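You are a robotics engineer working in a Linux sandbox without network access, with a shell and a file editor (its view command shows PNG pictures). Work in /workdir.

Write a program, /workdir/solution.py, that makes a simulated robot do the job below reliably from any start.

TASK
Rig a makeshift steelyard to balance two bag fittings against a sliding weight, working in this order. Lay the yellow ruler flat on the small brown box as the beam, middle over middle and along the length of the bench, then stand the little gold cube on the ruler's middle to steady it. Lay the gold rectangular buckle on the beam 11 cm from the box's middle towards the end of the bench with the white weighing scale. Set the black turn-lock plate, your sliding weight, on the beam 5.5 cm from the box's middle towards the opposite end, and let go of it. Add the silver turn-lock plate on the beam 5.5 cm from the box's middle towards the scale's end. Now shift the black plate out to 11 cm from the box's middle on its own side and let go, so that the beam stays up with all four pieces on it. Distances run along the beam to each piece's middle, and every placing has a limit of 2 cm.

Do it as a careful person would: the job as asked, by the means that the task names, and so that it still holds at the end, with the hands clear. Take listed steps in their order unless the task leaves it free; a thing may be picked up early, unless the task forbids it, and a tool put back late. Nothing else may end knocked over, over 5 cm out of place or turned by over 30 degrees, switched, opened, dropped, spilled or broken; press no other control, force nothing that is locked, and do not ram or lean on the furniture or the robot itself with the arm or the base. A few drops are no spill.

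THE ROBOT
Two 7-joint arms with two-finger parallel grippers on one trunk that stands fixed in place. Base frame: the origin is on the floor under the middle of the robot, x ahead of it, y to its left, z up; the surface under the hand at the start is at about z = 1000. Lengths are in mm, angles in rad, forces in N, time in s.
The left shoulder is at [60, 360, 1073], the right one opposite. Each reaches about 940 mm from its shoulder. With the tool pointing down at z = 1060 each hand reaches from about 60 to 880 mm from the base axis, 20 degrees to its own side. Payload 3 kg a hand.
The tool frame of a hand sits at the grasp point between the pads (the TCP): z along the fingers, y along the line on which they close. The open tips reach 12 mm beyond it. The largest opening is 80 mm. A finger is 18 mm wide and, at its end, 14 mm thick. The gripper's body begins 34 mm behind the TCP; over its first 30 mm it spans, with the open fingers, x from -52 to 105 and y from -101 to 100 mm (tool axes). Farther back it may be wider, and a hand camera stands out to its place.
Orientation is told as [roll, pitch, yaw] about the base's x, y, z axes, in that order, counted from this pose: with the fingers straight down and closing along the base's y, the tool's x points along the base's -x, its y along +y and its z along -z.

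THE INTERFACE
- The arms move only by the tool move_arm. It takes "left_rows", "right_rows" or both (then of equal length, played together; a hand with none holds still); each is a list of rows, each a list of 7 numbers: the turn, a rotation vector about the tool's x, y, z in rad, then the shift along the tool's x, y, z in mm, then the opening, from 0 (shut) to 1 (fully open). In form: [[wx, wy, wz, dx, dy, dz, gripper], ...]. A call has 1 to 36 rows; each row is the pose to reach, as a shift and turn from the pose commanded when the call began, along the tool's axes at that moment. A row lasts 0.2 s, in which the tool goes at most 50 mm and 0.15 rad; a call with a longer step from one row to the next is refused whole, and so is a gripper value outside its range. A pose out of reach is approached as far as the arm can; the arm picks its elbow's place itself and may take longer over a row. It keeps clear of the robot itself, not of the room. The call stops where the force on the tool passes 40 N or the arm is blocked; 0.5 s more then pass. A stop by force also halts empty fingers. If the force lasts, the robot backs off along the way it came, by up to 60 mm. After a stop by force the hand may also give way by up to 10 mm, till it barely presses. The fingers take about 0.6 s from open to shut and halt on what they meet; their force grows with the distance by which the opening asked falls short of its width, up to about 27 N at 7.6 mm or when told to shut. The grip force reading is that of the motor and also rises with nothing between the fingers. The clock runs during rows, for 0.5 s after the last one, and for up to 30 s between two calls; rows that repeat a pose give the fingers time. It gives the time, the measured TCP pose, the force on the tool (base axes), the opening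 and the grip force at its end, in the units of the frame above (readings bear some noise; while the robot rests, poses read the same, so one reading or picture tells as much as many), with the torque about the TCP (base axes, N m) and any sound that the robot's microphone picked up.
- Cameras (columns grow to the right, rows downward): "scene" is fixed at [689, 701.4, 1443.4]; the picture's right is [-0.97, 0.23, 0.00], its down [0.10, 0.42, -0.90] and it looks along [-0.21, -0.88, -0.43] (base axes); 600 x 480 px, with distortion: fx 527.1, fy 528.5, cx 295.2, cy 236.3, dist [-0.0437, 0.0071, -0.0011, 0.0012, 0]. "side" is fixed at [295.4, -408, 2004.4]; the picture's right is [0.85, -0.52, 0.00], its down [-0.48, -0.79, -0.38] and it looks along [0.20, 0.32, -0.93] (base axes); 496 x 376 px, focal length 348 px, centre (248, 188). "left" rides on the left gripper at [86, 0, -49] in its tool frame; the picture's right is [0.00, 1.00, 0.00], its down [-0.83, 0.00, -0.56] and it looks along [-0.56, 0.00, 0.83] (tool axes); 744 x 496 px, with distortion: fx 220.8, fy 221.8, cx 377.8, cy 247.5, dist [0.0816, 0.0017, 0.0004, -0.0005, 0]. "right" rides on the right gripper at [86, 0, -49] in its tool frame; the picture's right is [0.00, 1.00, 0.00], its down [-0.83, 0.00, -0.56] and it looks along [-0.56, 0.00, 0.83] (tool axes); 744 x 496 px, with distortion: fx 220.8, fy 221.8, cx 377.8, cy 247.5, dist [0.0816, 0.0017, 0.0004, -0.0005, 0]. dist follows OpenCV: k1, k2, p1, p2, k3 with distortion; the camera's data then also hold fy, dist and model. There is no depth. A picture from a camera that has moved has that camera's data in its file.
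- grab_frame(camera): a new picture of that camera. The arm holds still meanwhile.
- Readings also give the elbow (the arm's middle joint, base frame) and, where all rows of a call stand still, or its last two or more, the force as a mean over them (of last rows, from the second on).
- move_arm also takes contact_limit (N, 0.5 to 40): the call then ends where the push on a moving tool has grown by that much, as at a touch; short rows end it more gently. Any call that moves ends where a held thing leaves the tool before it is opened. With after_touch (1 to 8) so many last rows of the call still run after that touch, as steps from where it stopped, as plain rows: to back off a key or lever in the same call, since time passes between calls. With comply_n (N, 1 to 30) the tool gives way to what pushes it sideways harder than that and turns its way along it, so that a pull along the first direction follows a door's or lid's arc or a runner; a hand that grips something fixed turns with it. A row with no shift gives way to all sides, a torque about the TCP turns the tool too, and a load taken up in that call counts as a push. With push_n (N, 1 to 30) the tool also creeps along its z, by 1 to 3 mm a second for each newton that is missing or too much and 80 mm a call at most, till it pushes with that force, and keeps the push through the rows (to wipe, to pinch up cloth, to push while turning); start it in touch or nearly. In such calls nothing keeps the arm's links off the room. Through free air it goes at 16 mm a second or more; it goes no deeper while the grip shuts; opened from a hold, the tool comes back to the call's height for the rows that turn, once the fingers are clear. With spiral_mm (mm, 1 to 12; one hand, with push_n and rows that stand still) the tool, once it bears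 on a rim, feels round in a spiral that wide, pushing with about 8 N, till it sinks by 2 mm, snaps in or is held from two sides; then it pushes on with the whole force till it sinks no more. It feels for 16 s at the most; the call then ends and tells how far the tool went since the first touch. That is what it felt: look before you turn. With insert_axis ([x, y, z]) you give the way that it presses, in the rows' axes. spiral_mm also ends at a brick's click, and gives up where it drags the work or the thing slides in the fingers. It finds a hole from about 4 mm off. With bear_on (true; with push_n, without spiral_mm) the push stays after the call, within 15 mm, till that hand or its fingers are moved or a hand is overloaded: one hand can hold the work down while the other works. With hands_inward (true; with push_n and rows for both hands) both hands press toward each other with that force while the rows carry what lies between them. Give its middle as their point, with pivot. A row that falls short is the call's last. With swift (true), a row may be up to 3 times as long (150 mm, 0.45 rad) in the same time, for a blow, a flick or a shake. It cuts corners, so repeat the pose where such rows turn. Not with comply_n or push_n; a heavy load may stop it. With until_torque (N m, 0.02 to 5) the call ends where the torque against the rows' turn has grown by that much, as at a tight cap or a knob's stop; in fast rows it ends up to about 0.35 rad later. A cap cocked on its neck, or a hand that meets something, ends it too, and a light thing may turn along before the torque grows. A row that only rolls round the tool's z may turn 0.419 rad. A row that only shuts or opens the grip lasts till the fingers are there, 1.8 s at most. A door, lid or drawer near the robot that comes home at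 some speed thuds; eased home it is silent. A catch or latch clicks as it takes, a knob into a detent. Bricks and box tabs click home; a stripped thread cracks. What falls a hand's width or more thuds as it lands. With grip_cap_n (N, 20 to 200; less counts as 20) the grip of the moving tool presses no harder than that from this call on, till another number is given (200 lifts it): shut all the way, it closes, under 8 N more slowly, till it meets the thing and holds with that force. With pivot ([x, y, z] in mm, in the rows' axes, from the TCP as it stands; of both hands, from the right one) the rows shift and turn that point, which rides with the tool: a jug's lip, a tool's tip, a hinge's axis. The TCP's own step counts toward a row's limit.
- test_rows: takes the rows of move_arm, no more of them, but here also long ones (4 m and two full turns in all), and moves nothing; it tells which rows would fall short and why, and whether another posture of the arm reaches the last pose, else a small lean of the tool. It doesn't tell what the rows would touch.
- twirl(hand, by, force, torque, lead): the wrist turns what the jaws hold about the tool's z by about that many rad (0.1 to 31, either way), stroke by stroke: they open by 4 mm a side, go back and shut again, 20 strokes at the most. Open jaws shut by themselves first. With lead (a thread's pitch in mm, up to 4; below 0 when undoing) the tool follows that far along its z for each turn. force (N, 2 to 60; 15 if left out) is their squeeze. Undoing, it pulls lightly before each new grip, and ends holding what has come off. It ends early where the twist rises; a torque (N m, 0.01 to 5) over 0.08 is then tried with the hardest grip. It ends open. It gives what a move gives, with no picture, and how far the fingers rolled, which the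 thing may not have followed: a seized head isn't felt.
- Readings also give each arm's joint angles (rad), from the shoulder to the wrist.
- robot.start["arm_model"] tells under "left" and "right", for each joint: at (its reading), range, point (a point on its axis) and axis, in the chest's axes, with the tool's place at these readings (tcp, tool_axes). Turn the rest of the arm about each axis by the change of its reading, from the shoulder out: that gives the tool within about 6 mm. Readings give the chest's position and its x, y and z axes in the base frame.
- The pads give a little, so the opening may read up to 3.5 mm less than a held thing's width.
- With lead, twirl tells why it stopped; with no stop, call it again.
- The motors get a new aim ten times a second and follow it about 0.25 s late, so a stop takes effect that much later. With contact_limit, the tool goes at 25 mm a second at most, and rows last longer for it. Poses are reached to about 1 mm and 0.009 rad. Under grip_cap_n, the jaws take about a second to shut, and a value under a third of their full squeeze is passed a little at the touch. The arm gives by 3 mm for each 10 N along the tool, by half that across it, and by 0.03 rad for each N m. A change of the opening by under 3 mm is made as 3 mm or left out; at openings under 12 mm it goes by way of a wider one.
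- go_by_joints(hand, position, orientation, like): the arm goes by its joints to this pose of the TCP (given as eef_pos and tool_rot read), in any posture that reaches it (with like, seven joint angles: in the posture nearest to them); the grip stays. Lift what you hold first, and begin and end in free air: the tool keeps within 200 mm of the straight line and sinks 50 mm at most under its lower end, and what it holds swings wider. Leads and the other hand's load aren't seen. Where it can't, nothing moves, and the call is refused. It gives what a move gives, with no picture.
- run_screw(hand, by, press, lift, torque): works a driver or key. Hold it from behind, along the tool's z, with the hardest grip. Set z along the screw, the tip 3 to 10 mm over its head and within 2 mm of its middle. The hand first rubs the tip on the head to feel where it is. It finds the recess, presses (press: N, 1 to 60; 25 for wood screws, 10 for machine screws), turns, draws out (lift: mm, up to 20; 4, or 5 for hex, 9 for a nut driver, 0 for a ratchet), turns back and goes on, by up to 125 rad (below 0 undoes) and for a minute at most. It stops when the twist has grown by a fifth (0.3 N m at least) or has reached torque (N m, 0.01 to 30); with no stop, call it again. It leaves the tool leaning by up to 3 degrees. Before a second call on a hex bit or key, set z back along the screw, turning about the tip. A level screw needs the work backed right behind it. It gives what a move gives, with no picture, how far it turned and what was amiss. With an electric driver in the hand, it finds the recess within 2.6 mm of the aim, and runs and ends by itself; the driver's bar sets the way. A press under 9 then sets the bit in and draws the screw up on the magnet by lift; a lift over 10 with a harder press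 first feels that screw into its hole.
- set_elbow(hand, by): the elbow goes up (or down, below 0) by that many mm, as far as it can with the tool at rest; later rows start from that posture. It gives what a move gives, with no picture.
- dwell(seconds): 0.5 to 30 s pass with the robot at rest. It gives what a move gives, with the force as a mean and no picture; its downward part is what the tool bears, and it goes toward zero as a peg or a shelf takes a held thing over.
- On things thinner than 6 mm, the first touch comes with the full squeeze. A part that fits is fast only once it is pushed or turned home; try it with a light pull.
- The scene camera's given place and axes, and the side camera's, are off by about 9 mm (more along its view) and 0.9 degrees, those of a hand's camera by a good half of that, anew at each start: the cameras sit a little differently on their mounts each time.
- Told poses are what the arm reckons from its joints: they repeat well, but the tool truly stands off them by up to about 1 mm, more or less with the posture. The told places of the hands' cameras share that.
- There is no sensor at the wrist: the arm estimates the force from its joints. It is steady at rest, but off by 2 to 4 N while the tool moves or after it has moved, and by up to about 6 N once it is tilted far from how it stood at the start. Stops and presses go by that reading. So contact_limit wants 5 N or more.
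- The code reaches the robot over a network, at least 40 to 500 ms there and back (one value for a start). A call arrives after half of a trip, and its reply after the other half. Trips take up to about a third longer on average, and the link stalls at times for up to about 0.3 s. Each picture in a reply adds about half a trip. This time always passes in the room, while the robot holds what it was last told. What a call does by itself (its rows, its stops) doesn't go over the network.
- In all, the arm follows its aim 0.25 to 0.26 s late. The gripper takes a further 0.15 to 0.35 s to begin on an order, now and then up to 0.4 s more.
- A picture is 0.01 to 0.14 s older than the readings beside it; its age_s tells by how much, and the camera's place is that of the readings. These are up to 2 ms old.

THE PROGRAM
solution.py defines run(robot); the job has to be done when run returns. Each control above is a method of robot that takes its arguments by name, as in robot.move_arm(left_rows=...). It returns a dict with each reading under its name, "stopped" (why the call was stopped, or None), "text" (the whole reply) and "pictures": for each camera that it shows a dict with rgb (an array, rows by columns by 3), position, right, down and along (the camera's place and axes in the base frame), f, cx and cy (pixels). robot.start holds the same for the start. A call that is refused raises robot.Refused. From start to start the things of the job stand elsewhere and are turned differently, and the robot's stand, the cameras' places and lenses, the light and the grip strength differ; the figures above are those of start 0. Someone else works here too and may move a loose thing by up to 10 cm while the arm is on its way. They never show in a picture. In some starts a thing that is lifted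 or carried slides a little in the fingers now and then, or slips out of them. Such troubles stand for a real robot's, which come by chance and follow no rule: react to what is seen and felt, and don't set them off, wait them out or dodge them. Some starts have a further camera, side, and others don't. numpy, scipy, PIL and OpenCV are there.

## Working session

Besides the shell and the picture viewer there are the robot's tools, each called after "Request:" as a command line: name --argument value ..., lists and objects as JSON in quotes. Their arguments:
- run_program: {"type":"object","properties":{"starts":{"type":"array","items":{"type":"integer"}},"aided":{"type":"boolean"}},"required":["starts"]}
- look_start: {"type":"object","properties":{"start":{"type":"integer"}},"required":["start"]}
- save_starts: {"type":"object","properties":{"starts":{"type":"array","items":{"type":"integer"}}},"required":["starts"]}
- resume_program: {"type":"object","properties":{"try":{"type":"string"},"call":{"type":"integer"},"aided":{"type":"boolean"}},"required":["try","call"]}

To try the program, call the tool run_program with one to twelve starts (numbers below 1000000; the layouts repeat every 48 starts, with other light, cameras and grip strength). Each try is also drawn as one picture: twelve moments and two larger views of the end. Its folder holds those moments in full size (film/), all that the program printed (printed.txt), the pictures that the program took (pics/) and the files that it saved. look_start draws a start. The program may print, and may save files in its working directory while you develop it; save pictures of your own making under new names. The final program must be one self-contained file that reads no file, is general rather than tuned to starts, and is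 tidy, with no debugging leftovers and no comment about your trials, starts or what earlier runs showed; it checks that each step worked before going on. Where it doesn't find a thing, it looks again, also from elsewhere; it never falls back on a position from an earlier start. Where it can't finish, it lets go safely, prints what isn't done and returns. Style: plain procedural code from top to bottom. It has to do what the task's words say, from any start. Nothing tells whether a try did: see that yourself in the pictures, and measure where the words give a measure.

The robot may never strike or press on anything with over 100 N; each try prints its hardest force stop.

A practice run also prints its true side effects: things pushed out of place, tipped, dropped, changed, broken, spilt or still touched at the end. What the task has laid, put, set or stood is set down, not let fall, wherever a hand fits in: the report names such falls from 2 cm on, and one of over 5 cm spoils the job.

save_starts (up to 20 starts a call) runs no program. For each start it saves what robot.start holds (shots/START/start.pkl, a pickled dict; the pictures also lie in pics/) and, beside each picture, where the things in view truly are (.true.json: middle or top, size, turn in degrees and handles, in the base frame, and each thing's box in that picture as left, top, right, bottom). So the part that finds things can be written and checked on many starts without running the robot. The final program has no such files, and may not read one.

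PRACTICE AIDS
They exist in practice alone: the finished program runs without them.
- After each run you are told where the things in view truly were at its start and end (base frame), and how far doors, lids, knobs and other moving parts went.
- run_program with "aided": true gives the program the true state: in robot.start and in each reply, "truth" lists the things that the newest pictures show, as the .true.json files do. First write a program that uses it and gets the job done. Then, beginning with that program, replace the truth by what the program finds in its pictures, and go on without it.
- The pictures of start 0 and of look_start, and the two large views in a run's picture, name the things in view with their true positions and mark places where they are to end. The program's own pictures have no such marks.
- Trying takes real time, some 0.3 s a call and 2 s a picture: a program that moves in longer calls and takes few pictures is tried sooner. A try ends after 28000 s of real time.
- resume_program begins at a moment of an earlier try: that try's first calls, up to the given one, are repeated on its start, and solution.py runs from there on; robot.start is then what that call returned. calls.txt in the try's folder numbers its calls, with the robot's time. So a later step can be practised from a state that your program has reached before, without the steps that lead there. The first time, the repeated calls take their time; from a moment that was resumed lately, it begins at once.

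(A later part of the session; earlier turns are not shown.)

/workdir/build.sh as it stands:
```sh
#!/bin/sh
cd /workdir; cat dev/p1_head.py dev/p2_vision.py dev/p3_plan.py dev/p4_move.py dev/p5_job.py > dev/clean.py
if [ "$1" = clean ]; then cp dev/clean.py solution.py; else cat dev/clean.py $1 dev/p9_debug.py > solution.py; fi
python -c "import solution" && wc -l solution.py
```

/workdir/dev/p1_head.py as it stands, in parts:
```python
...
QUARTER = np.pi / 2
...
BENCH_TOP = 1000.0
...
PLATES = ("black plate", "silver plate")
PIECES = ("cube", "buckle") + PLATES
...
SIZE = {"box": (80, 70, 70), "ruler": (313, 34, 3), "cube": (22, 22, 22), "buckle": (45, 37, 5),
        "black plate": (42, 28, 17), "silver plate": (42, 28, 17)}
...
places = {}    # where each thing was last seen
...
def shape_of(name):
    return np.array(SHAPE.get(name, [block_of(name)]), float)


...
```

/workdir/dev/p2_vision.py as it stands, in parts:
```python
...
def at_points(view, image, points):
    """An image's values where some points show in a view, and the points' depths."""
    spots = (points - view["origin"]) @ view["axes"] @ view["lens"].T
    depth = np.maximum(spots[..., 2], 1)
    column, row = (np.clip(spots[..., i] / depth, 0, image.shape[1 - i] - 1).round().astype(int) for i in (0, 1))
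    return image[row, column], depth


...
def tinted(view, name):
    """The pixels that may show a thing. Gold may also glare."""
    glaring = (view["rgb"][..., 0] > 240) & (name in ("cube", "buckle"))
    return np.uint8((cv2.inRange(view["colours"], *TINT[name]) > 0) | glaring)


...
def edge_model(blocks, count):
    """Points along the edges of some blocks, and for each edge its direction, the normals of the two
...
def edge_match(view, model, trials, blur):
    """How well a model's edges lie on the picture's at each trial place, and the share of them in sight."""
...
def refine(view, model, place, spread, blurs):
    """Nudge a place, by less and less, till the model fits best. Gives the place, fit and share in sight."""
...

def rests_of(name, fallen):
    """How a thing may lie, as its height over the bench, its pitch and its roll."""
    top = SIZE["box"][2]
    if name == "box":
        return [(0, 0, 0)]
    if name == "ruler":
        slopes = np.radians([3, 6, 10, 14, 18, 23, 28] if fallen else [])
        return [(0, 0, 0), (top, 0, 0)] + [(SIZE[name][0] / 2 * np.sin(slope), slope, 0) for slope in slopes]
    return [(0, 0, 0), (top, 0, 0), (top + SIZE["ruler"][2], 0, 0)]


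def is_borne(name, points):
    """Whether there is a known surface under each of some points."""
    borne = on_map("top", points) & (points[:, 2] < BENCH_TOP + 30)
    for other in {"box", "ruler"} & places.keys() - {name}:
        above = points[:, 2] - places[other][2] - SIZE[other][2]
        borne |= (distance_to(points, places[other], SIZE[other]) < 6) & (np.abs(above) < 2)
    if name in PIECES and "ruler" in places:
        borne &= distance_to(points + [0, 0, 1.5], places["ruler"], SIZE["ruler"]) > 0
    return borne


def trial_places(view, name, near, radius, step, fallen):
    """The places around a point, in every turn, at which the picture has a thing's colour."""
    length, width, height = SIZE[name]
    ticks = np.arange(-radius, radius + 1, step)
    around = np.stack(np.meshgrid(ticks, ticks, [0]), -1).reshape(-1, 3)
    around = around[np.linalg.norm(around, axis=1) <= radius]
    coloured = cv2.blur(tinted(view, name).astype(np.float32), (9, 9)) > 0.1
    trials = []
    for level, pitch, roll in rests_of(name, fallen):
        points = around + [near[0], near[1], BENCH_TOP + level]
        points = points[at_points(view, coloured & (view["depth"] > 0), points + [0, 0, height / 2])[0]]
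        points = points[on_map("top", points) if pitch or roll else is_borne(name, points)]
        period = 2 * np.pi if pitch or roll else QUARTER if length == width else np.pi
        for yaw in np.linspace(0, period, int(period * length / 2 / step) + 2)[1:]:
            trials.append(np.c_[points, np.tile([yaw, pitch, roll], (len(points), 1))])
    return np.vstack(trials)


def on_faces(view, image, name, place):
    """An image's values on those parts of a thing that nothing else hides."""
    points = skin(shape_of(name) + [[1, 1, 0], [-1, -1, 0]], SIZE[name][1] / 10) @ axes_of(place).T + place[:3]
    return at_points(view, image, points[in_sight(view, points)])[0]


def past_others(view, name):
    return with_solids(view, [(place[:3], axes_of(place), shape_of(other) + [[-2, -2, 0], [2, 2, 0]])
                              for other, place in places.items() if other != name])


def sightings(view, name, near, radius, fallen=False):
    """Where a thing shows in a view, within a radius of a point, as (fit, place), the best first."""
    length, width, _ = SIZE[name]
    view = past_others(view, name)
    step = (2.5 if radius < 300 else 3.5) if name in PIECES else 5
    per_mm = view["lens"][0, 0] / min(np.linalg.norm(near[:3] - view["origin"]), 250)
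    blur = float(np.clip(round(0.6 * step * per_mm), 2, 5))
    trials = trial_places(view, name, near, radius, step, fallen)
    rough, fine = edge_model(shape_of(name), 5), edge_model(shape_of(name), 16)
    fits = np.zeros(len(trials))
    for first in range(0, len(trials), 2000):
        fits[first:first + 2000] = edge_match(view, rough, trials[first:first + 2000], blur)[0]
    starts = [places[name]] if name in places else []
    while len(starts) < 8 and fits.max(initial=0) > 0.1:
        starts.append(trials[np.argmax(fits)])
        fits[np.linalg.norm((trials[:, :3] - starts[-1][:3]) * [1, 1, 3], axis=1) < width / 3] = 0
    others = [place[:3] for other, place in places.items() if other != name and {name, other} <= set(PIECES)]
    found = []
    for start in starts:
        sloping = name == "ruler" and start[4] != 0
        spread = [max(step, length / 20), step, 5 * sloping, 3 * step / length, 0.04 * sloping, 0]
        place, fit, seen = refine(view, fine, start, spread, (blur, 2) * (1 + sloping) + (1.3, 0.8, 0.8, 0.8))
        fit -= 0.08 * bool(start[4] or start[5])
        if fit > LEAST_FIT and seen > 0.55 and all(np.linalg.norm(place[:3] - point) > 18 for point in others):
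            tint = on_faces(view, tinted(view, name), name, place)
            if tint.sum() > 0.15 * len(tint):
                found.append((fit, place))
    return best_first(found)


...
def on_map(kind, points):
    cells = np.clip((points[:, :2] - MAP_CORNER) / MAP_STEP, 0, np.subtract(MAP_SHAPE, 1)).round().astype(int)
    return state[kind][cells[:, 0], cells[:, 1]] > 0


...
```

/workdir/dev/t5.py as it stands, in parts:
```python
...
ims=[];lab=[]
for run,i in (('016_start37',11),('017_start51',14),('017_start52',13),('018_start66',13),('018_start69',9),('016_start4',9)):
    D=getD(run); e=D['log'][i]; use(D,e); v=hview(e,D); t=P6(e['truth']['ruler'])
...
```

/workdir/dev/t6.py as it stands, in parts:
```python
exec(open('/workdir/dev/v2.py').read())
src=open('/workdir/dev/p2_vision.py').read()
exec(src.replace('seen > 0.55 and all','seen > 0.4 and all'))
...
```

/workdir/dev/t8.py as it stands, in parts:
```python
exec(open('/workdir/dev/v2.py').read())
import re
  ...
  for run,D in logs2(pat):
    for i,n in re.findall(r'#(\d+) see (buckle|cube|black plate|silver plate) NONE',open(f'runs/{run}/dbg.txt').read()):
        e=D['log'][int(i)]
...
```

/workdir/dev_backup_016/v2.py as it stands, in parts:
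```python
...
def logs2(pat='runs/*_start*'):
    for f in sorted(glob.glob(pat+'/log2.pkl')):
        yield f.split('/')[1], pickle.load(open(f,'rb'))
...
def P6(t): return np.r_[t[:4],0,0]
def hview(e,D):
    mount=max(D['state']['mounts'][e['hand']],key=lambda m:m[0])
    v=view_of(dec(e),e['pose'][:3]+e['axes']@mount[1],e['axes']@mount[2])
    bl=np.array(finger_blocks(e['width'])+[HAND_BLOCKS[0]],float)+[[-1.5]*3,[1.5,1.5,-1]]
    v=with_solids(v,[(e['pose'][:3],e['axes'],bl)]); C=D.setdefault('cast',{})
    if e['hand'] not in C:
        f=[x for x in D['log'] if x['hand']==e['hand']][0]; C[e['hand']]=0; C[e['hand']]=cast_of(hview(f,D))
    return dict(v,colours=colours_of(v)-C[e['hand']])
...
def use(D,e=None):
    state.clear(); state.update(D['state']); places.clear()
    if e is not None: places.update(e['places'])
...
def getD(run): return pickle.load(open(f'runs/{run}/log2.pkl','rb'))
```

View /workdir/v/a.png

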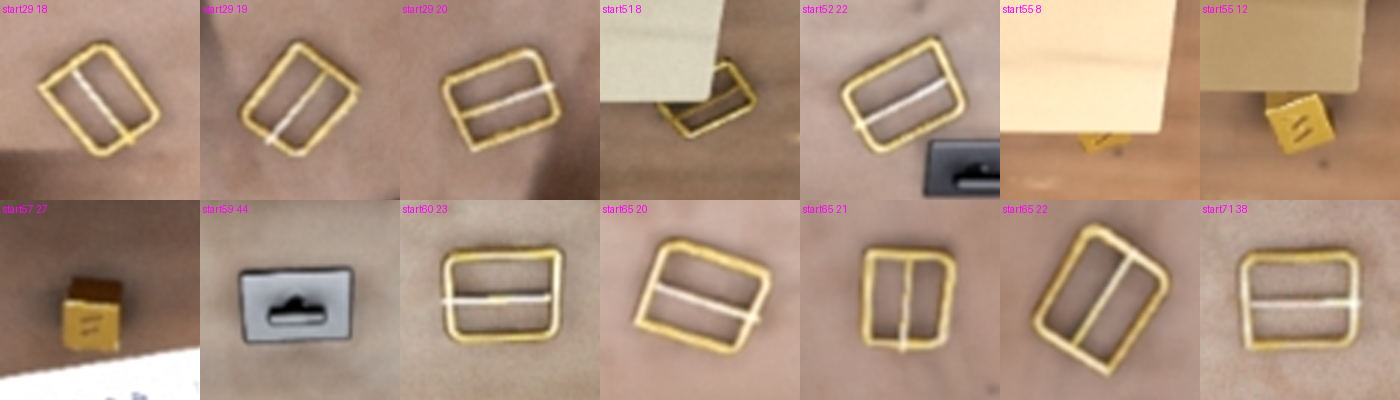

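```bash
cd /workdir && cat > dev/t9.py <<'EOF'
exec(open('/workdir/dev/v2.py').read())
for run,i,name in (('013_start29',18,'buckle'),('017_start52',22,'buckle'),('018_start60',23,'buckle'),('018_start65',20,'buckle'),('018_start65',22,'buckle'),('018_start71',38,'buckle'),('017_start57',27,'cube'),('017_start59',44,'black plate')):
    D=getD(run); e=D['log'][i]; use(D,e); v=past_others(hview(e,D),name); t=P6(e['truth'][name]); near=np.r_[places[name][:2],1000]
    step=2.5; per_mm = v["lens"][0, 0] / min(np.linalg.norm(near[:3] - v["origin"]), 250); b0=float(np.clip(round(0.6 * step * per_mm), 2, 5))
    tr=trial_places(v,name,near,280,step,True); print(run,i,len(tr),'per_mm %.2f'%per_mm,b0)
    for blur in (1.3,2,3):
        rough=edge_model(shape_of(name),5); fits=np.concatenate([edge_match(v,rough,tr[k:k+2000],blur)[0] for k in range(0,len(tr),2000)])
        d=np.linalg.norm(tr[:,:3]-t[:3],axis=1); o='  blur %.1f true %.2f |'%(blur,fits[d<4].max(initial=0))
        for _ in range(8):
            k=fits.argmax(); o+=' %.2f@%d,z%d'%(fits[k],d[k],tr[k,2]-1000); fits[np.linalg.norm((tr[:,:3]-tr[k,:3])*[1,1,3],axis=1)<SIZE[name][1]/3]=0
        print(o)
EOF
python dev/t9.py 2>&1 | grep -v Warn
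```

```text
013_start29 18 177567 per_mm 0.88 2.0
  blur 1.3 true 0.00 | 0.26@191,z0 0.25@157,z73 0.25@266,z73 0.24@93,z73 0.24@285,z73 0.23@171,z73 0.21@244,z73 0.21@167,z73
  blur 2.0 true 0.00 | 0.31@93,z73 0.28@193,z0 0.26@266,z73 0.25@287,z73 0.25@157,z73 0.24@249,z73 0.24@175,z73 0.23@167,z70
  blur 3.0 true 0.00 | 0.40@93,z73 0.31@187,z0 0.28@287,z73 0.28@268,z73 0.28@249,z73 0.27@198,z0 0.26@237,z73 0.26@127,z73
017_start52 22 152656 per_mm 0.88 2.0
  blur 1.3 true 0.00 | 0.27@150,z73 0.24@299,z73 0.23@176,z73 0.22@324,z73 0.22@251,z70 0.21@212,z0 0.21@15,z0 0.20@314,z73
  blur 2.0 true 0.00 | 0.31@150,z73 0.27@174,z73 0.26@253,z70 0.26@299,z73 0.25@324,z73 0.23@253,z70 0.23@183,z73 0.22@211,z0
  blur 3.0 true 0.00 | 0.31@211,z0 0.30@148,z73 0.27@251,z70 0.26@215,z0 0.25@226,z70 0.24@252,z70 0.23@174,z73 0.20@324,z73
018_start60 23 196620 per_mm 0.88 2.0
  blur 1.3 true 0.00 | 0.28@272,z73 0.27@14,z0 0.26@144,z73 0.23@122,z0 0.22@255,z73 0.22@160,z73 0.20@121,z73 0.20@141,z70
  blur 2.0 true 0.00 | 0.32@272,z73 0.27@122,z0 0.26@121,z73 0.25@144,z73 0.23@235,z73 0.23@255,z73 0.23@143,z70 0.22@222,z73
  blur 3.0 true 0.00 | 0.36@121,z73 0.32@272,z73 0.28@120,z0 0.26@125,z73 0.26@129,z73 0.25@114,z0 0.25@255,z73 0.24@244,z73
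018_start65 20 191690 per_mm 0.88 2.0
  blur 1.3 true 0.00 | 0.27@320,z73 0.24@161,z0 0.24@302,z73 0.24@188,z73 0.24@11,z0 0.23@299,z73 0.23@285,z73 0.23@6,z0
  blur 2.0 true 0.00 | 0.32@320,z73 0.31@139,z73 0.27@294,z73 0.26@309,z73 0.25@278,z73 0.24@299,z73 0.24@161,z0 0.24@278,z73
  blur 3.0 true 0.00 | 0.32@139,z73 0.31@160,z0 0.29@320,z73 0.26@211,z70 0.24@164,z0 0.23@217,z70 0.23@301,z73 0.23@186,z70
018_start65 22 154048 per_mm 0.88 2.0
  blur 1.3 true 0.00 | 0.30@319,z73 0.26@188,z73 0.24@188,z70 0.23@216,z70 0.23@299,z73 0.23@266,z73 0.22@288,z73 0.22@202,z73
  blur 2.0 true 0.00 | 0.31@317,z73 0.26@266,z73 0.26@292,z73 0.26@281,z73 0.25@303,z73 0.25@186,z70 0.24@188,z73 0.23@202,z73
  blur 3.0 true 0.00 | 0.34@141,z73 0.27@126,z73 0.25@165,z73 0.25@157,z73 0.25@144,z73 0.25@148,z73 0.25@320,z73 0.22@185,z70
018_start71 38 191893 per_mm 0.88 2.0
  blur 1.3 true 0.00 | 0.27@299,z73 0.26@12,z0 0.25@107,z0 0.23@172,z73 0.23@272,z73 0.22@261,z73 0.22@288,z73 0.22@149,z73
  blur 2.0 true 0.00 | 0.32@299,z73 0.30@149,z73 0.26@280,z73 0.25@286,z73 0.25@261,z73 0.24@273,z73 0.24@107,z0 0.24@166,z70
  blur 3.0 true 0.00 | 0.33@149,z73 0.33@110,z0 0.30@300,z73 0.28@110,z0 0.25@165,z70 0.25@190,z70 0.24@284,z73 0.23@158,z73
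017_start57 27 85421 per_mm 0.88 2.0
  blur 1.3 true 0.37 | 0.37@3,z0 0.28@144,z0 0.27@157,z0 0.27@221,z0 0.26@105,z0 0.25@109,z0 0.24@96,z0 0.23@86,z0
  blur 2.0 true 0.26 | 0.30@106,z0 0.29@157,z0 0.29@96,z0 0.28@86,z0 0.27@146,z0 0.26@100,z0 0.26@138,z0 0.26@3,z0
  blur 3.0 true 0.18 | 0.34@97,z0 0.32@101,z0 0.32@108,z0 0.31@151,z0 0.30@86,z0 0.29@112,z0 0.29@146,z0 0.29@225,z73
017_start59 44 208521 per_mm 0.88 2.0
  blur 1.3 true 0.41 | 0.45@89,z0 0.41@2,z0 0.34@139,z70 0.33@205,z0 0.32@288,z0 0.30@279,z0 0.29@137,z73 0.29@122,z70
  blur 2.0 true 0.32 | 0.38@205,z0 0.38@139,z70 0.37@288,z0 0.34@280,z0 0.34@84,z0 0.34@155,z70 0.32@308,z0 0.32@2,z0
  blur 3.0 true 0.38 | 0.43@205,z0 0.38@89,z0 0.38@2,z0 0.38@289,z0 0.37@281,z0 0.36@139,z70 0.35@83,z0 0.34@308,z0
```

```bash
cd /workdir && cp dev/p2_vision.py dev/p2_old.txt && python - <<'EOF'
p='dev/p2_vision.py'; s=open(p).read()
a=s.index('def trial_places'); b=s.index('def on_faces')
s=s[:a]+'''def trial_places(view, name, near, radius, step, fallen):
    """The places around a point, in every turn, at which the picture has a thing's colour."""
    length, width, height = SIZE[name]
    ticks = np.arange(-radius, radius + 1, step)
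    around = np.stack(np.meshgrid(ticks, ticks, [0]), -1).squeeze()
    coloured = np.float32(tinted(view, name) * (view["depth"] > 0))
    patch, least = (int(width / step) | 1, 0.05) if name == "buckle" else (5, 0.1)    # the buckle is an open frame
    trials = []
    for level, pitch in rests_of(name, fallen):
        points = around + [near[0], near[1], BENCH_TOP + level]
        share = cv2.blur(at_points(view, coloured, points + [0, 0, height / 2])[0], (patch, patch))
        points = points[(share > least) & (np.linalg.norm(around, axis=2) <= radius)]
        points = points[on_map("top", points) if pitch else is_borne(name, points)]
        period = 2 * np.pi if pitch else QUARTER if length == width else np.pi
        for yaw in np.linspace(0, period, int(period * length / 2 / step) + 2)[1:]:
            trials.append(np.c_[points, np.tile([yaw, pitch, 0], (len(points), 1))])
    return np.vstack(trials)


'''+s[b:]
a=s.index('def rests_of'); b=s.index('def is_borne')
s=s[:a]+'''def rests_of(name, fallen):
    """How a thing may lie, as its height over the bench and its pitch."""
    top = SIZE["box"][2]
    if name == "box":
        return [(0, 0)]
    if name == "ruler":
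        slopes = np.radians([3, 6, 10, 14, 18, 23, 28] if fallen else [])
        return [(0, 0), (top, 0)] + [(SIZE[name][0] / 2 * np.sin(slope), slope) for slope in slopes]
    return [(0, 0), (top, 0), (top + SIZE["ruler"][2], 0)]


'''+s[b:]
s=s.replace('np.clip(round(0.6 * step * per_mm), 2, 5)','np.clip(round(0.6 * step * per_mm), 1.3, 5)').replace('while len(starts) < 8 and','while len(starts) < 14 and')
s=s.replace('''(blur, 2) * (1 + sloping) + (1.3, 0.8, 0.8, 0.8))
        fit -= 0.08 * bool(start[4] or start[5])''','''(blur, min(blur, 2)) * (1 + sloping) + (1.3, 0.8, 0.8, 0.8))
        fit -= 0.08 * sloping''')
open(p,'w').write(s)
EOF
cat > dev/bench.py <<'EOF'
import sys,os
os.environ['OMP_NUM_THREADS']='1'; os.environ['OPENBLAS_NUM_THREADS']='1'
exec(open('/workdir/dev/v2.py').read()); cv2.setNumThreads(1)
exec(open(sys.argv[1]).read())
from collections import Counter
C=Counter(); T=Counter()
for k,(run,D) in enumerate(x for pat in sys.argv[2:] for x in logs2(pat)):
    allp=D['log'][-1]['places']
    for i,e in enumerate(D['log']):
        kind='find' if 'find' in e['tag'] else 'survey' if e['tag']==['survey'] and (i+k)%8==2 else None
        if not kind: continue
        use(D,e); v=None
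        for n in PIECES:
            if n not in e['truth']: continue
            t=P6(e['truth'][n])
            if np.linalg.norm(t[:2]-e['pose'][:2])>240: continue
            v=v or hview(e,D); use(D,e)
            if kind=='survey': places.update({o:P6(e['truth'][o]) for o in list(SIZE)[:list(SIZE).index(n)] if o in e['truth']})
            elif any(o in places and o in e['truth'] and o!=n and np.linalg.norm(places[o][:3]-e['truth'][o][:3])>15 and o in PLATES and n in PLATES for o in SIZE): continue
            places.pop(n,None)
            r=refine(past_others(v,n),edge_model(shape_of(n),16),t,[2,2,0,.03,0,0],(2,1.3,.8,.8))
            if r[1]<0.42 or r[2]<0.6: continue
            t0=time.time(); f=sightings(v,n,np.r_[e['pose'][:2],1000],280 if kind=='find' else 330); T[kind,n]+=time.time()-t0
            ok=[np.linalg.norm(p[:3]-t[:3])<9 for _,p in f]
            res='miss' if not any(ok) else 'ok' if ok[0] or kind=='survey' and n in PLATES else 'second'
            if f and not any(ok): res='wrong'
            C[kind,n,res]+=1; C[kind,n]+=1
            if res!='ok': print(run,i,n,res,'true %.2f'%r[1],[(round(float(a),2),p[:3].round()) for a,p in f[:1]],t[:3].round(),flush=True)
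for key in T: print(key,{r:C[key+(r,)] for r in ('ok','second','wrong','miss')},'%.1fs'%(T[key]/C[key]))
EOF
(timeout 570 python dev/bench.py dev/p2_old.txt 'runs/017_*' 'runs/018_*' > v/b_old.txt 2>&1 & timeout 570 python dev/bench.py dev/p2_vision.py 'runs/017_*' 'runs/018_*' > v/b_new.txt 2>&1; wait); tail -8 v/b_old.txt; echo; cat v/b_new.txt | cut -c1-150
```

```text
('survey', 'buckle') {'ok': 7, 'second': 0, 'wrong': 0, 'miss': 1} 0.3s
('survey', 'black plate') {'ok': 9, 'second': 0, 'wrong': 0, 'miss': 0} 0.5s
('survey', 'silver plate') {'ok': 11, 'second': 0, 'wrong': 0, 'miss': 0} 0.6s
('find', 'silver plate') {'ok': 43, 'second': 0, 'wrong': 0, 'miss': 0} 1.2s
('find', 'cube') {'ok': 45, 'second': 0, 'wrong': 0, 'miss': 0} 0.3s
('find', 'buckle') {'ok': 36, 'second': 0, 'wrong': 0, 'miss': 8} 1.1s
('survey', 'cube') {'ok': 5, 'second': 0, 'wrong': 0, 'miss': 0} 0.1s
('find', 'black plate') {'ok': 42, 'second': 0, 'wrong': 0, 'miss': 0} 1.1s

018_start71 3 buckle miss true 0.43 [] [ 594.   84. 1000.]
('survey', 'buckle') {'ok': 7, 'second': 0, 'wrong': 0, 'miss': 1} 0.5s
('survey', 'black plate') {'ok': 9, 'second': 0, 'wrong': 0, 'miss': 0} 0.5s
('survey', 'silver plate') {'ok': 11, 'second': 0, 'wrong': 0, 'miss': 0} 0.7s
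('find', 'silver plate') {'ok': 43, 'second': 0, 'wrong': 0, 'miss': 0} 1.4s
('find', 'cube') {'ok': 45, 'second': 0, 'wrong': 0, 'miss': 0} 0.3s
('find', 'buckle') {'ok': 44, 'second': 0, 'wrong': 0, 'miss': 0} 1.5s
('survey', 'cube') {'ok': 5, 'second': 0, 'wrong': 0, 'miss': 0} 0.2s
('find', 'black plate') {'ok': 42, 'second': 0, 'wrong': 0, 'miss': 0} 1.3s
```

```bash
cd /workdir && ./build.sh
```

```text
1218 solution.py
```

Request:
run_program --starts '[35,57,59,60,71,53,29,13,34,65,68,69]' --aided true

```text
start 35: the program ran to its end; ended at 400 s after 172 calls; force stops 0; side effects: none; picture: runs/019_start35/film.png
truly, at the start (base frame, mm): ruler middle [833.0, -205.0, 1001.0], turned -90.0 degrees; small brown box middle [720.0, 0.0, 1035.0], turned -90.0 degrees; letter die middle [749.0, -321.0, 1011.0], turned 145.0 degrees; buckle middle [559.0, 210.0, 1002.0], turned 66.0 degrees; turn-lock plate middle [640.0, 250.0, 1008.0], turned -90.0 degrees; turn-lock plate middle [560.0, 10.0, 1008.0], turned -90.0 degrees; counting scale tare key middle [603.0, 538.0, 1050.0], slid to -0.0 (shut 0.0, open 2.0); sample key middle [603.0, 566.0, 1050.0], slid to -0.0 (shut 0.0, open 2.0)
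truly, at the end (base frame, mm): ruler middle [721.0, -1.0, 1071.0], turned -91.0 degrees; small brown box middle [719.0, 0.0, 1035.0], turned -91.0 degrees; letter die middle [720.0, 1.0, 1084.0], turned 180.0 degrees; buckle middle [722.0, 111.0, 1075.0], turned 88.0 degrees; turn-lock plate middle [724.0, -111.0, 1081.0], turned -90.0 degrees; turn-lock plate middle [722.0, 56.0, 1081.0], turned -90.0 degrees
truly, parts that move: counting scale tare key slides from 0 (shut) to 2 (open) mm: -0 at the start, -0 to -0 on the way, -0 at the end; sample key slides from 0 (shut) to 2 (open) mm: -0 at the start, -0 to -0 on the way, -0 at the end; counting scale pan slides from -2 (shut) to 12 (open) mm: 0.5 at the start, 0.5 to 0.5 on the way, 0.5 at the end
Done: the beam is up with all four pieces in their places.

start 57: the program ran to its end; ended at 516 s after 219 calls; force stops 0; side effects: rule tipped; picture: runs/019_start57/film.png
truly, at the start (base frame, mm): ruler middle [606.0, -528.0, 1001.0], turned -90.0 degrees; small brown box middle [670.0, -50.0, 1035.0], turned -90.0 degrees; letter die middle [605.0, -182.0, 1011.0], turned 72.0 degrees; buckle middle [716.0, 146.0, 1002.0], turned 136.0 degrees; turn-lock plate middle [590.0, 200.0, 1008.0], turned -90.0 degrees; turn-lock plate middle [510.0, -40.0, 1008.0], turned -90.0 degrees; counting scale tare key middle [553.0, 488.0, 1050.0], slid to -0.0 (shut 0.0, open 2.0)
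truly, at the end (base frame, mm): ruler middle [668.0, -53.0, 1071.0], turned -91.0 degrees; small brown box middle [670.0, -50.0, 1035.0], turned -90.0 degrees; letter die middle [670.0, -52.0, 1084.0], turned 88.0 degrees; buckle middle [671.0, 59.0, 1075.0], turned 89.0 degrees; turn-lock plate middle [666.0, -160.0, 1081.0], turned -92.0 degrees; turn-lock plate middle [670.0, 4.0, 1081.0], turned -91.0 degrees
truly, parts that move: counting scale tare key slides from 0 (shut) to 2 (open) mm: -0 at the start, -0 to -0 on the way, -0 at the end; counting scale pan slides from -2 (shut) to 12 (open) mm: 0.5 at the start, 0.5 to 0.5 on the way, 0.5 at the end; sample key slides from 0 (shut) to 2 (open) mm: -0 at the start, -0 to -0 on the way, -0 at the end
Done: the beam is up with all four pieces in their places.

start 59: the program ran to its end; ended at 333 s after 138 calls; force stops 0; side effects: none; picture: runs/019_start59/film.png
truly, at the start (base frame, mm): ruler middle [618.0, -243.0, 1001.0], turned -90.0 degrees; small brown box middle [570.0, 100.0, 1035.0], turned -90.0 degrees; letter die middle [688.0, -307.0, 1011.0], turned 176.0 degrees; buckle middle [547.0, 354.0, 1002.0], turned -153.0 degrees; turn-lock plate middle [490.0, 350.0, 1008.0], turned -90.0 degrees; turn-lock plate middle [410.0, 110.0, 1008.0], turned -90.0 degrees; order sheet middle [870.0, -170.0, 1000.0], its own corners [[792.0, -335.0, 1000.0], [999.0, -298.0, 1000.0], [948.0, -6.0, 1000.0], [741.0, -42.0, 1000.0]], 100% lying open
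truly, at the end (base frame, mm): ruler middle [569.0, 102.0, 1071.0], turned -90.0 degrees; small brown box middle [570.0, 100.0, 1035.0], turned -90.0 degrees; letter die middle [568.0, 99.0, 1084.0], turned -180.0 degrees; buckle middle [570.0, 212.0, 1075.0], turned 90.0 degrees; turn-lock plate middle [569.0, -12.0, 1081.0], turned -90.0 degrees; turn-lock plate middle [568.0, 155.0, 1081.0], turned -90.0 degrees; parcel tape roll middle [520.0, -650.0, 1072.0], turned 91.0 degrees; parcel tape roll middle [520.0, -650.0, 1024.0], turned 37.0 degrees; parcel tape roll middle [671.0, -621.0, 1072.0], turned -71.0 degrees; parcel tape roll middle [670.0, -621.0, 1024.0], turned -82.0 degrees; eyelet box middle [635.0, 750.0, 1170.0], turned -87.0 degrees; zip stop box middle [635.0, 750.0, 1126.0], turned -93.0 degrees
truly, parts that move: counting scale tare key slides from 0 (shut) to 2 (open) mm: -0 at the start, -0 to -0 on the way, -0 at the end; sample key slides from 0 (shut) to 2 (open) mm: -0 at the start, -0 to -0 on the way, -0 at the end; counting scale pan slides from -2 (shut) to 12 (open) mm: 0.5 at the start, 0.5 to 0.5 on the way, 0.5 at the end
Done: the beam is up with all four pieces in their places.

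start 60: the program ran to its end; ended at 345 s after 127 calls; force stops 0; side effects: none; picture: runs/019_start60/film.png
truly, at the start (base frame, mm): ruler middle [626.0, -269.0, 1001.0], turned -90.0 degrees; small brown box middle [670.0, 0.0, 1035.0], turned -90.0 degrees; letter die middle [801.0, -26.0, 1011.0], turned 104.0 degrees; buckle middle [472.0, 206.0, 1002.0], turned -35.0 degrees; turn-lock plate middle [590.0, 250.0, 1008.0], turned -90.0 degrees; turn-lock plate middle [510.0, 10.0, 1008.0], turned -90.0 degrees; counting scale tare key middle [553.0, 538.0, 1050.0], slid to -0.0 (shut 0.0, open 2.0); sample key middle [553.0, 566.0, 1050.0], slid to -0.0 (shut 0.0, open 2.0); eyelet box middle [735.0, 650.0, 1170.0], turned -87.0 degrees
truly, at the end (base frame, mm): ruler middle [669.0, -2.0, 1071.0], turned -90.0 degrees; small brown box middle [670.0, 0.0, 1035.0], turned -90.0 degrees; letter die middle [671.0, -1.0, 1084.0], turned -1.0 degrees; buckle middle [673.0, 112.0, 1075.0], turned -91.0 degrees; turn-lock plate middle [667.0, -112.0, 1081.0], turned -90.0 degrees; turn-lock plate middle [669.0, 56.0, 1081.0], turned -91.0 degrees
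truly, parts that move: counting scale tare key slides from 0 (shut) to 2 (open) mm: -0 at the start, -0 to -0 on the way, -0 at the end; sample key slides from 0 (shut) to 2 (open) mm: -0 at the start, -0 to -0 on the way, -0 at the end; counting scale pan slides from -2 (shut) to 12 (open) mm: 0.5 at the start, 0.5 to 0.5 on the way, 0.5 at the end
Done: the beam is up with all four pieces in their places.

start 71: the program ran to its end; ended at 666 s after 260 calls; force stops 0; side effects: none; picture: runs/019_start71/film.png
truly, at the start (base frame, mm): ruler middle [479.0, -239.0, 1001.0], turned -90.0 degrees; small brown box middle [670.0, 0.0, 1035.0], turned -90.0 degrees; letter die middle [645.0, -339.0, 1011.0], turned 54.0 degrees; buckle middle [594.0, 84.0, 1002.0], turned 66.0 degrees; turn-lock plate middle [590.0, 250.0, 1008.0], turned -90.0 degrees; turn-lock plate middle [510.0, 10.0, 1008.0], turned -90.0 degrees; counting scale tare key middle [553.0, 538.0, 1050.0], slid to -0.0 (shut 0.0, open 2.0); sample key middle [553.0, 566.0, 1050.0], slid to -0.0 (shut 0.0, open 2.0); order sheet middle [970.0, -270.0, 1000.0], its own corners [[892.0, -434.0, 1000.0], [1099.0, -398.0, 1000.0], [1048.0, -106.0, 1000.0], [841.0, -142.0, 1000.0]], 100% lying open
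truly, at the end (base frame, mm): ruler middle [669.0, -3.0, 1071.0], turned -90.0 degrees; small brown box middle [670.0, 0.0, 1035.0], turned -90.0 degrees; letter die middle [671.0, 1.0, 1084.0], turned -89.0 degrees; buckle middle [669.0, 110.0, 1075.0], turned 90.0 degrees; turn-lock plate middle [670.0, -112.0, 1081.0], turned -90.0 degrees; turn-lock plate middle [671.0, 55.0, 1081.0], turned -90.0 degrees
truly, parts that move: counting scale tare key slides from 0 (shut) to 2 (open) mm: -0 at the start, -0 to -0 on the way, -0 at the end; sample key slides from 0 (shut) to 2 (open) mm: -0 at the start, -0 to -0 on the way, -0 at the end; counting scale pan slides from -2 (shut) to 12 (open) mm: 0.5 at the start, 0.5 to 0.5 on the way, 0.5 at the end
Done: the beam is up with all four pieces in their places.

start 53: the program ran to its end; ended at 392 s after 164 calls; force stops 0; side effects: none; picture: runs/019_start53/film.png
truly, at the start (base frame, mm): ruler middle [668.0, -412.0, 1001.0], turned -90.0 degrees; small brown box middle [720.0, 50.0, 1035.0], turned -90.0 degrees; letter die middle [530.0, -81.0, 1011.0], turned 172.0 degrees; buckle middle [689.0, 130.0, 1002.0], turned -179.0 degrees; turn-lock plate middle [640.0, 300.0, 1008.0], turned -90.0 degrees; turn-lock plate middle [560.0, 60.0, 1008.0], turned -90.0 degrees; counting scale tare key middle [603.0, 588.0, 1050.0], slid to -0.0 (shut 0.0, open 2.0)
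truly, at the end (base frame, mm): ruler middle [636.0, 0.0, 1071.0], turned 91.0 degrees; small brown box middle [637.0, 4.0, 1035.0], turned -101.0 degrees; letter die middle [636.0, 3.0, 1084.0], turned -179.0 degrees; buckle middle [634.0, 114.0, 1075.0], turned -89.0 degrees; turn-lock plate middle [638.0, -106.0, 1081.0], turned -89.0 degrees; turn-lock plate middle [636.0, 59.0, 1081.0], turned -89.0 degrees; parcel tape roll middle [670.0, -700.0, 1072.0], turned 91.0 degrees
truly, parts that move: counting scale tare key slides from 0 (shut) to 2 (open) mm: -0 at the start, -0 to -0 on the way, -0 at the end; sample key slides from 0 (shut) to 2 (open) mm: -0 at the start, -0 to -0 on the way, -0 at the end; counting scale pan slides from -2 (shut) to 12 (open) mm: 0.5 at the start, 0.5 to 0.5 on the way, 0.5 at the end
Done: the beam is up with all four pieces in their places.

start 29: the program ran to its end; ended at 315 s after 131 calls; force stops 0; side effects: none; picture: runs/019_start29/film.png
truly, at the start (base frame, mm): ruler middle [389.0, -231.0, 1001.0], turned -90.0 degrees; small brown box middle [570.0, 0.0, 1035.0], turned -90.0 degrees; letter die middle [702.0, -52.0, 1011.0], turned 147.0 degrees; buckle middle [611.0, 256.0, 1002.0], turned -34.0 degrees; turn-lock plate middle [490.0, 250.0, 1008.0], turned -90.0 degrees; turn-lock plate middle [410.0, 10.0, 1008.0], turned -90.0 degrees; eyelet box middle [635.0, 650.0, 1170.0], turned -87.0 degrees; zip stop box middle [635.0, 650.0, 1126.0], turned -93.0 degrees; order sheet middle [870.0, -270.0, 1000.0], its own corners [[792.0, -435.0, 1000.0], [999.0, -398.0, 1000.0], [948.0, -106.0, 1000.0], [741.0, -142.0, 1000.0]], 100% lying open; counting scale pan middle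 [608.0, 670.0, 1099.0], slid to 0.5 (shut -2.0, open 12.0)
truly, at the end (base frame, mm): ruler middle [568.0, -2.0, 1071.0], turned -90.0 degrees; small brown box middle [570.0, 0.0, 1035.0], turned -90.0 degrees; letter die middle [569.0, 0.0, 1084.0], turned 0.0 degrees; buckle middle [567.0, 111.0, 1075.0], turned 90.0 degrees; turn-lock plate middle [568.0, -111.0, 1081.0], turned -90.0 degrees; turn-lock plate middle [568.0, 55.0, 1081.0], turned -90.0 degrees; eyelet box middle [635.0, 650.0, 1170.0], turned -87.0 degrees; counting scale middle [580.0, 670.0, 1040.0], turned -90.0 degrees; parcel tape roll middle [520.0, -750.0, 1072.0], turned 91.0 degrees; parcel tape roll middle [520.0, -750.0, 1024.0], turned 37.0 degrees
truly, parts that move: counting scale pan slides from -2 (shut) to 12 (open) mm: 0.5 at the start, 0.5 to 0.5 on the way, 0.5 at the end; counting scale tare key slides from 0 (shut) to 2 (open) mm: -0 at the start, -0 to -0 on the way, -0 at the end; sample key slides from 0 (shut) to 2 (open) mm: -0 at the start, -0 to -0 on the way, -0 at the end
Done: the beam is up with all four pieces in their places.

start 13: the program ran to its end; ended at 342 s after 142 calls; force stops 0; side effects: none; picture: runs/019_start13/film.png
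truly, at the start (base frame, mm): ruler middle [750.0, -194.0, 1001.0], turned -90.0 degrees; small brown box middle [620.0, 0.0, 1035.0], turned -90.0 degrees; letter die middle [711.0, -395.0, 1011.0], turned 140.0 degrees; buckle middle [584.0, -95.0, 1002.0], turned -58.0 degrees; turn-lock plate middle [540.0, 250.0, 1008.0], turned -90.0 degrees; turn-lock plate middle [460.0, 10.0, 1008.0], turned -90.0 degrees; counting scale tare key middle [503.0, 538.0, 1050.0], slid to -0.0 (shut 0.0, open 2.0); sample key middle [503.0, 566.0, 1050.0], slid to -0.0 (shut 0.0, open 2.0)
truly, at the end (base frame, mm): ruler middle [618.0, -2.0, 1071.0], turned -91.0 degrees; small brown box middle [620.0, 0.0, 1035.0], turned -90.0 degrees; letter die middle [617.0, 1.0, 1084.0], turned 180.0 degrees; buckle middle [620.0, 109.0, 1075.0], turned -91.0 degrees; turn-lock plate middle [615.0, -112.0, 1081.0], turned -90.0 degrees; turn-lock plate middle [616.0, 53.0, 1081.0], turned -90.0 degrees; counting scale tare key middle [503.0, 538.0, 1050.0], slid to -0.0 (shut 0.0, open 2.0); sample key middle [503.0, 566.0, 1050.0], slid to -0.0 (shut 0.0, open 2.0); eyelet box middle [685.0, 650.0, 1170.0], turned -87.0 degrees; zip stop box middle [685.0, 650.0, 1126.0], turned -93.0 degrees; counting scale pan middle [658.0, 670.0, 1099.0], slid to 0.5 (shut -2.0, open 12.0); counting scale middle [630.0, 670.0, 1040.0], turned -90.0 degrees; parcel tape roll middle [570.0, -750.0, 1072.0], turned 91.0 degrees
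truly, parts that move: counting scale tare key slides from 0 (shut) to 2 (open) mm: -0 at the start, -0 to -0 on the way, -0 at the end; sample key slides from 0 (shut) to 2 (open) mm: -0 at the start, -0 to -0 on the way, -0 at the end; counting scale pan slides from -2 (shut) to 12 (open) mm: 0.5 at the start, 0.5 to 0.5 on the way, 0.5 at the end
Done: the beam is up with all four pieces in their places.

start 34: the program ran to its end; ended at 512 s after 235 calls; force stops 0; side effects: none; picture: runs/019_start34/film.png
truly, at the start (base frame, mm): ruler middle [587.0, -362.0, 1001.0], turned -90.0 degrees; small brown box middle [720.0, -50.0, 1035.0], turned -90.0 degrees; letter die middle [683.0, -220.0, 1011.0], turned -54.0 degrees; buckle middle [763.0, 222.0, 1002.0], turned -43.0 degrees; turn-lock plate middle [640.0, 200.0, 1008.0], turned -90.0 degrees; turn-lock plate middle [560.0, -40.0, 1008.0], turned -90.0 degrees; counting scale tare key middle [603.0, 488.0, 1050.0], slid to -0.0 (shut 0.0, open 2.0)
truly, at the end (base frame, mm): ruler middle [720.0, -51.0, 1071.0], turned 89.0 degrees; small brown box middle [720.0, -50.0, 1035.0], turned -90.0 degrees; letter die middle [719.0, -49.0, 1084.0], turned -91.0 degrees; buckle middle [722.0, 59.0, 1075.0], turned 89.0 degrees; turn-lock plate middle [719.0, -162.0, 1081.0], turned -91.0 degrees; turn-lock plate middle [722.0, 8.0, 1081.0], turned -91.0 degrees; eyelet box middle [785.0, 600.0, 1170.0], turned -87.0 degrees; counting scale pan middle [758.0, 620.0, 1099.0], slid to 0.5 (shut -2.0, open 12.0)
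truly, parts that move: counting scale tare key slides from 0 (shut) to 2 (open) mm: -0 at the start, -0 to -0 on the way, -0 at the end; sample key slides from 0 (shut) to 2 (open) mm: -0 at the start, -0 to -0 on the way, -0 at the end; counting scale pan slides from -2 (shut) to 12 (open) mm: 0.5 at the start, 0.5 to 0.5 on the way, 0.5 at the end
Done: the beam is up with all four pieces in their places.

start 65: the program ran to its end; ended at 425 s after 191 calls; force stops 0; side effects: none; picture: runs/019_start65/film.png
truly, at the start (base frame, mm): ruler middle [632.0, -209.0, 1001.0], turned -90.0 degrees; small brown box middle [720.0, 0.0, 1035.0], turned -90.0 degrees; letter die middle [751.0, -169.0, 1011.0], turned 7.0 degrees; buckle middle [563.0, 242.0, 1002.0], turned 53.0 degrees; turn-lock plate middle [640.0, 250.0, 1008.0], turned -90.0 degrees; turn-lock plate middle [560.0, 10.0, 1008.0], turned -90.0 degrees; counting scale tare key middle [603.0, 538.0, 1050.0], slid to -0.0 (shut 0.0, open 2.0); sample key middle [603.0, 566.0, 1050.0], slid to -0.0 (shut 0.0, open 2.0)
truly, at the end (base frame, mm): ruler middle [719.0, 3.0, 1071.0], turned -89.0 degrees; small brown box middle [720.0, 0.0, 1035.0], turned -90.0 degrees; letter die middle [719.0, 0.0, 1084.0], turned 0.0 degrees; buckle middle [717.0, 110.0, 1075.0], turned 90.0 degrees; turn-lock plate middle [722.0, -110.0, 1081.0], turned -89.0 degrees; turn-lock plate middle [719.0, 55.0, 1081.0], turned -89.0 degrees
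truly, parts that move: counting scale tare key slides from 0 (shut) to 2 (open) mm: -0 at the start, -0 to -0 on the way, -0 at the end; sample key slides from 0 (shut) to 2 (open) mm: -0 at the start, -0 to -0 on the way, -0 at the end; counting scale pan slides from -2 (shut) to 12 (open) mm: 0.5 at the start, 0.5 to 0.5 on the way, 0.5 at the end
Done: the beam is up with all four pieces in their places.

start 68: the program ran to its end; ended at 356 s after 149 calls; force stops 0; side effects: none; picture: runs/019_start68/film.png
truly, at the start (base frame, mm): ruler middle [583.0, -241.0, 1001.0], turned -90.0 degrees; small brown box middle [720.0, 0.0, 1035.0], turned -90.0 degrees; letter die middle [808.0, -298.0, 1011.0], turned -100.0 degrees; buckle middle [554.0, 173.0, 1002.0], turned 163.0 degrees; turn-lock plate middle [640.0, 250.0, 1008.0], turned -90.0 degrees; turn-lock plate middle [560.0, 10.0, 1008.0], turned -90.0 degrees; counting scale tare key middle [603.0, 538.0, 1050.0], slid to -0.0 (shut 0.0, open 2.0); sample key middle [603.0, 566.0, 1050.0], slid to -0.0 (shut 0.0, open 2.0)
truly, at the end (base frame, mm): ruler middle [722.0, -3.0, 1071.0], turned -91.0 degrees; small brown box middle [720.0, 0.0, 1035.0], turned -90.0 degrees; letter die middle [722.0, 1.0, 1084.0], turned -91.0 degrees; buckle middle [722.0, 110.0, 1075.0], turned 89.0 degrees; turn-lock plate middle [722.0, -110.0, 1081.0], turned -91.0 degrees; turn-lock plate middle [723.0, 56.0, 1081.0], turned -91.0 degrees
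truly, parts that move: counting scale tare key slides from 0 (shut) to 2 (open) mm: -0 at the start, -0 to -0 on the way, -0 at the end; sample key slides from 0 (shut) to 2 (open) mm: -0 at the start, -0 to -0 on the way, -0 at the end; counting scale pan slides from -2 (shut) to 12 (open) mm: 0.5 at the start, 0.5 to 0.5 on the way, 0.5 at the end
Done: the beam is up with all four pieces in their places.

start 69: the program ran to its end; ended at 357 s after 145 calls; force stops 0; side effects: none; picture: runs/019_start69/film.png
truly, at the start (base frame, mm): ruler middle [680.0, -369.0, 1001.0], turned -90.0 degrees; small brown box middle [670.0, 0.0, 1035.0], turned -90.0 degrees; letter die middle [810.0, -308.0, 1011.0], turned -8.0 degrees; buckle middle [466.0, 226.0, 1002.0], turned 141.0 degrees; turn-lock plate middle [590.0, 250.0, 1008.0], turned -90.0 degrees; turn-lock plate middle [510.0, 10.0, 1008.0], turned -90.0 degrees; counting scale tare key middle [553.0, 538.0, 1050.0], slid to -0.0 (shut 0.0, open 2.0); sample key middle [553.0, 566.0, 1050.0], slid to -0.0 (shut 0.0, open 2.0)
truly, at the end (base frame, mm): ruler middle [672.0, 0.0, 1071.0], turned 89.0 degrees; small brown box middle [670.0, 0.0, 1035.0], turned -90.0 degrees; letter die middle [672.0, 0.0, 1084.0], turned 179.0 degrees; buckle middle [673.0, 112.0, 1075.0], turned 90.0 degrees; turn-lock plate middle [670.0, -112.0, 1081.0], turned -90.0 degrees; turn-lock plate middle [672.0, 55.0, 1081.0], turned -91.0 degrees; eyelet box middle [735.0, 650.0, 1170.0], turned -87.0 degrees; counting scale pan middle [708.0, 670.0, 1099.0], slid to 0.5 (shut -2.0, open 12.0)
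truly, parts that move: counting scale tare key slides from 0 (shut) to 2 (open) mm: -0 at the start, -0 to -0 on the way, -0 at the end; sample key slides from 0 (shut) to 2 (open) mm: -0 at the start, -0 to -0 on the way, -0 at the end; counting scale pan slides from -2 (shut) to 12 (open) mm: 0.5 at the start, 0.5 to 0.5 on the way, 0.5 at the end
Done: the beam is up with all four pieces in their places.
```

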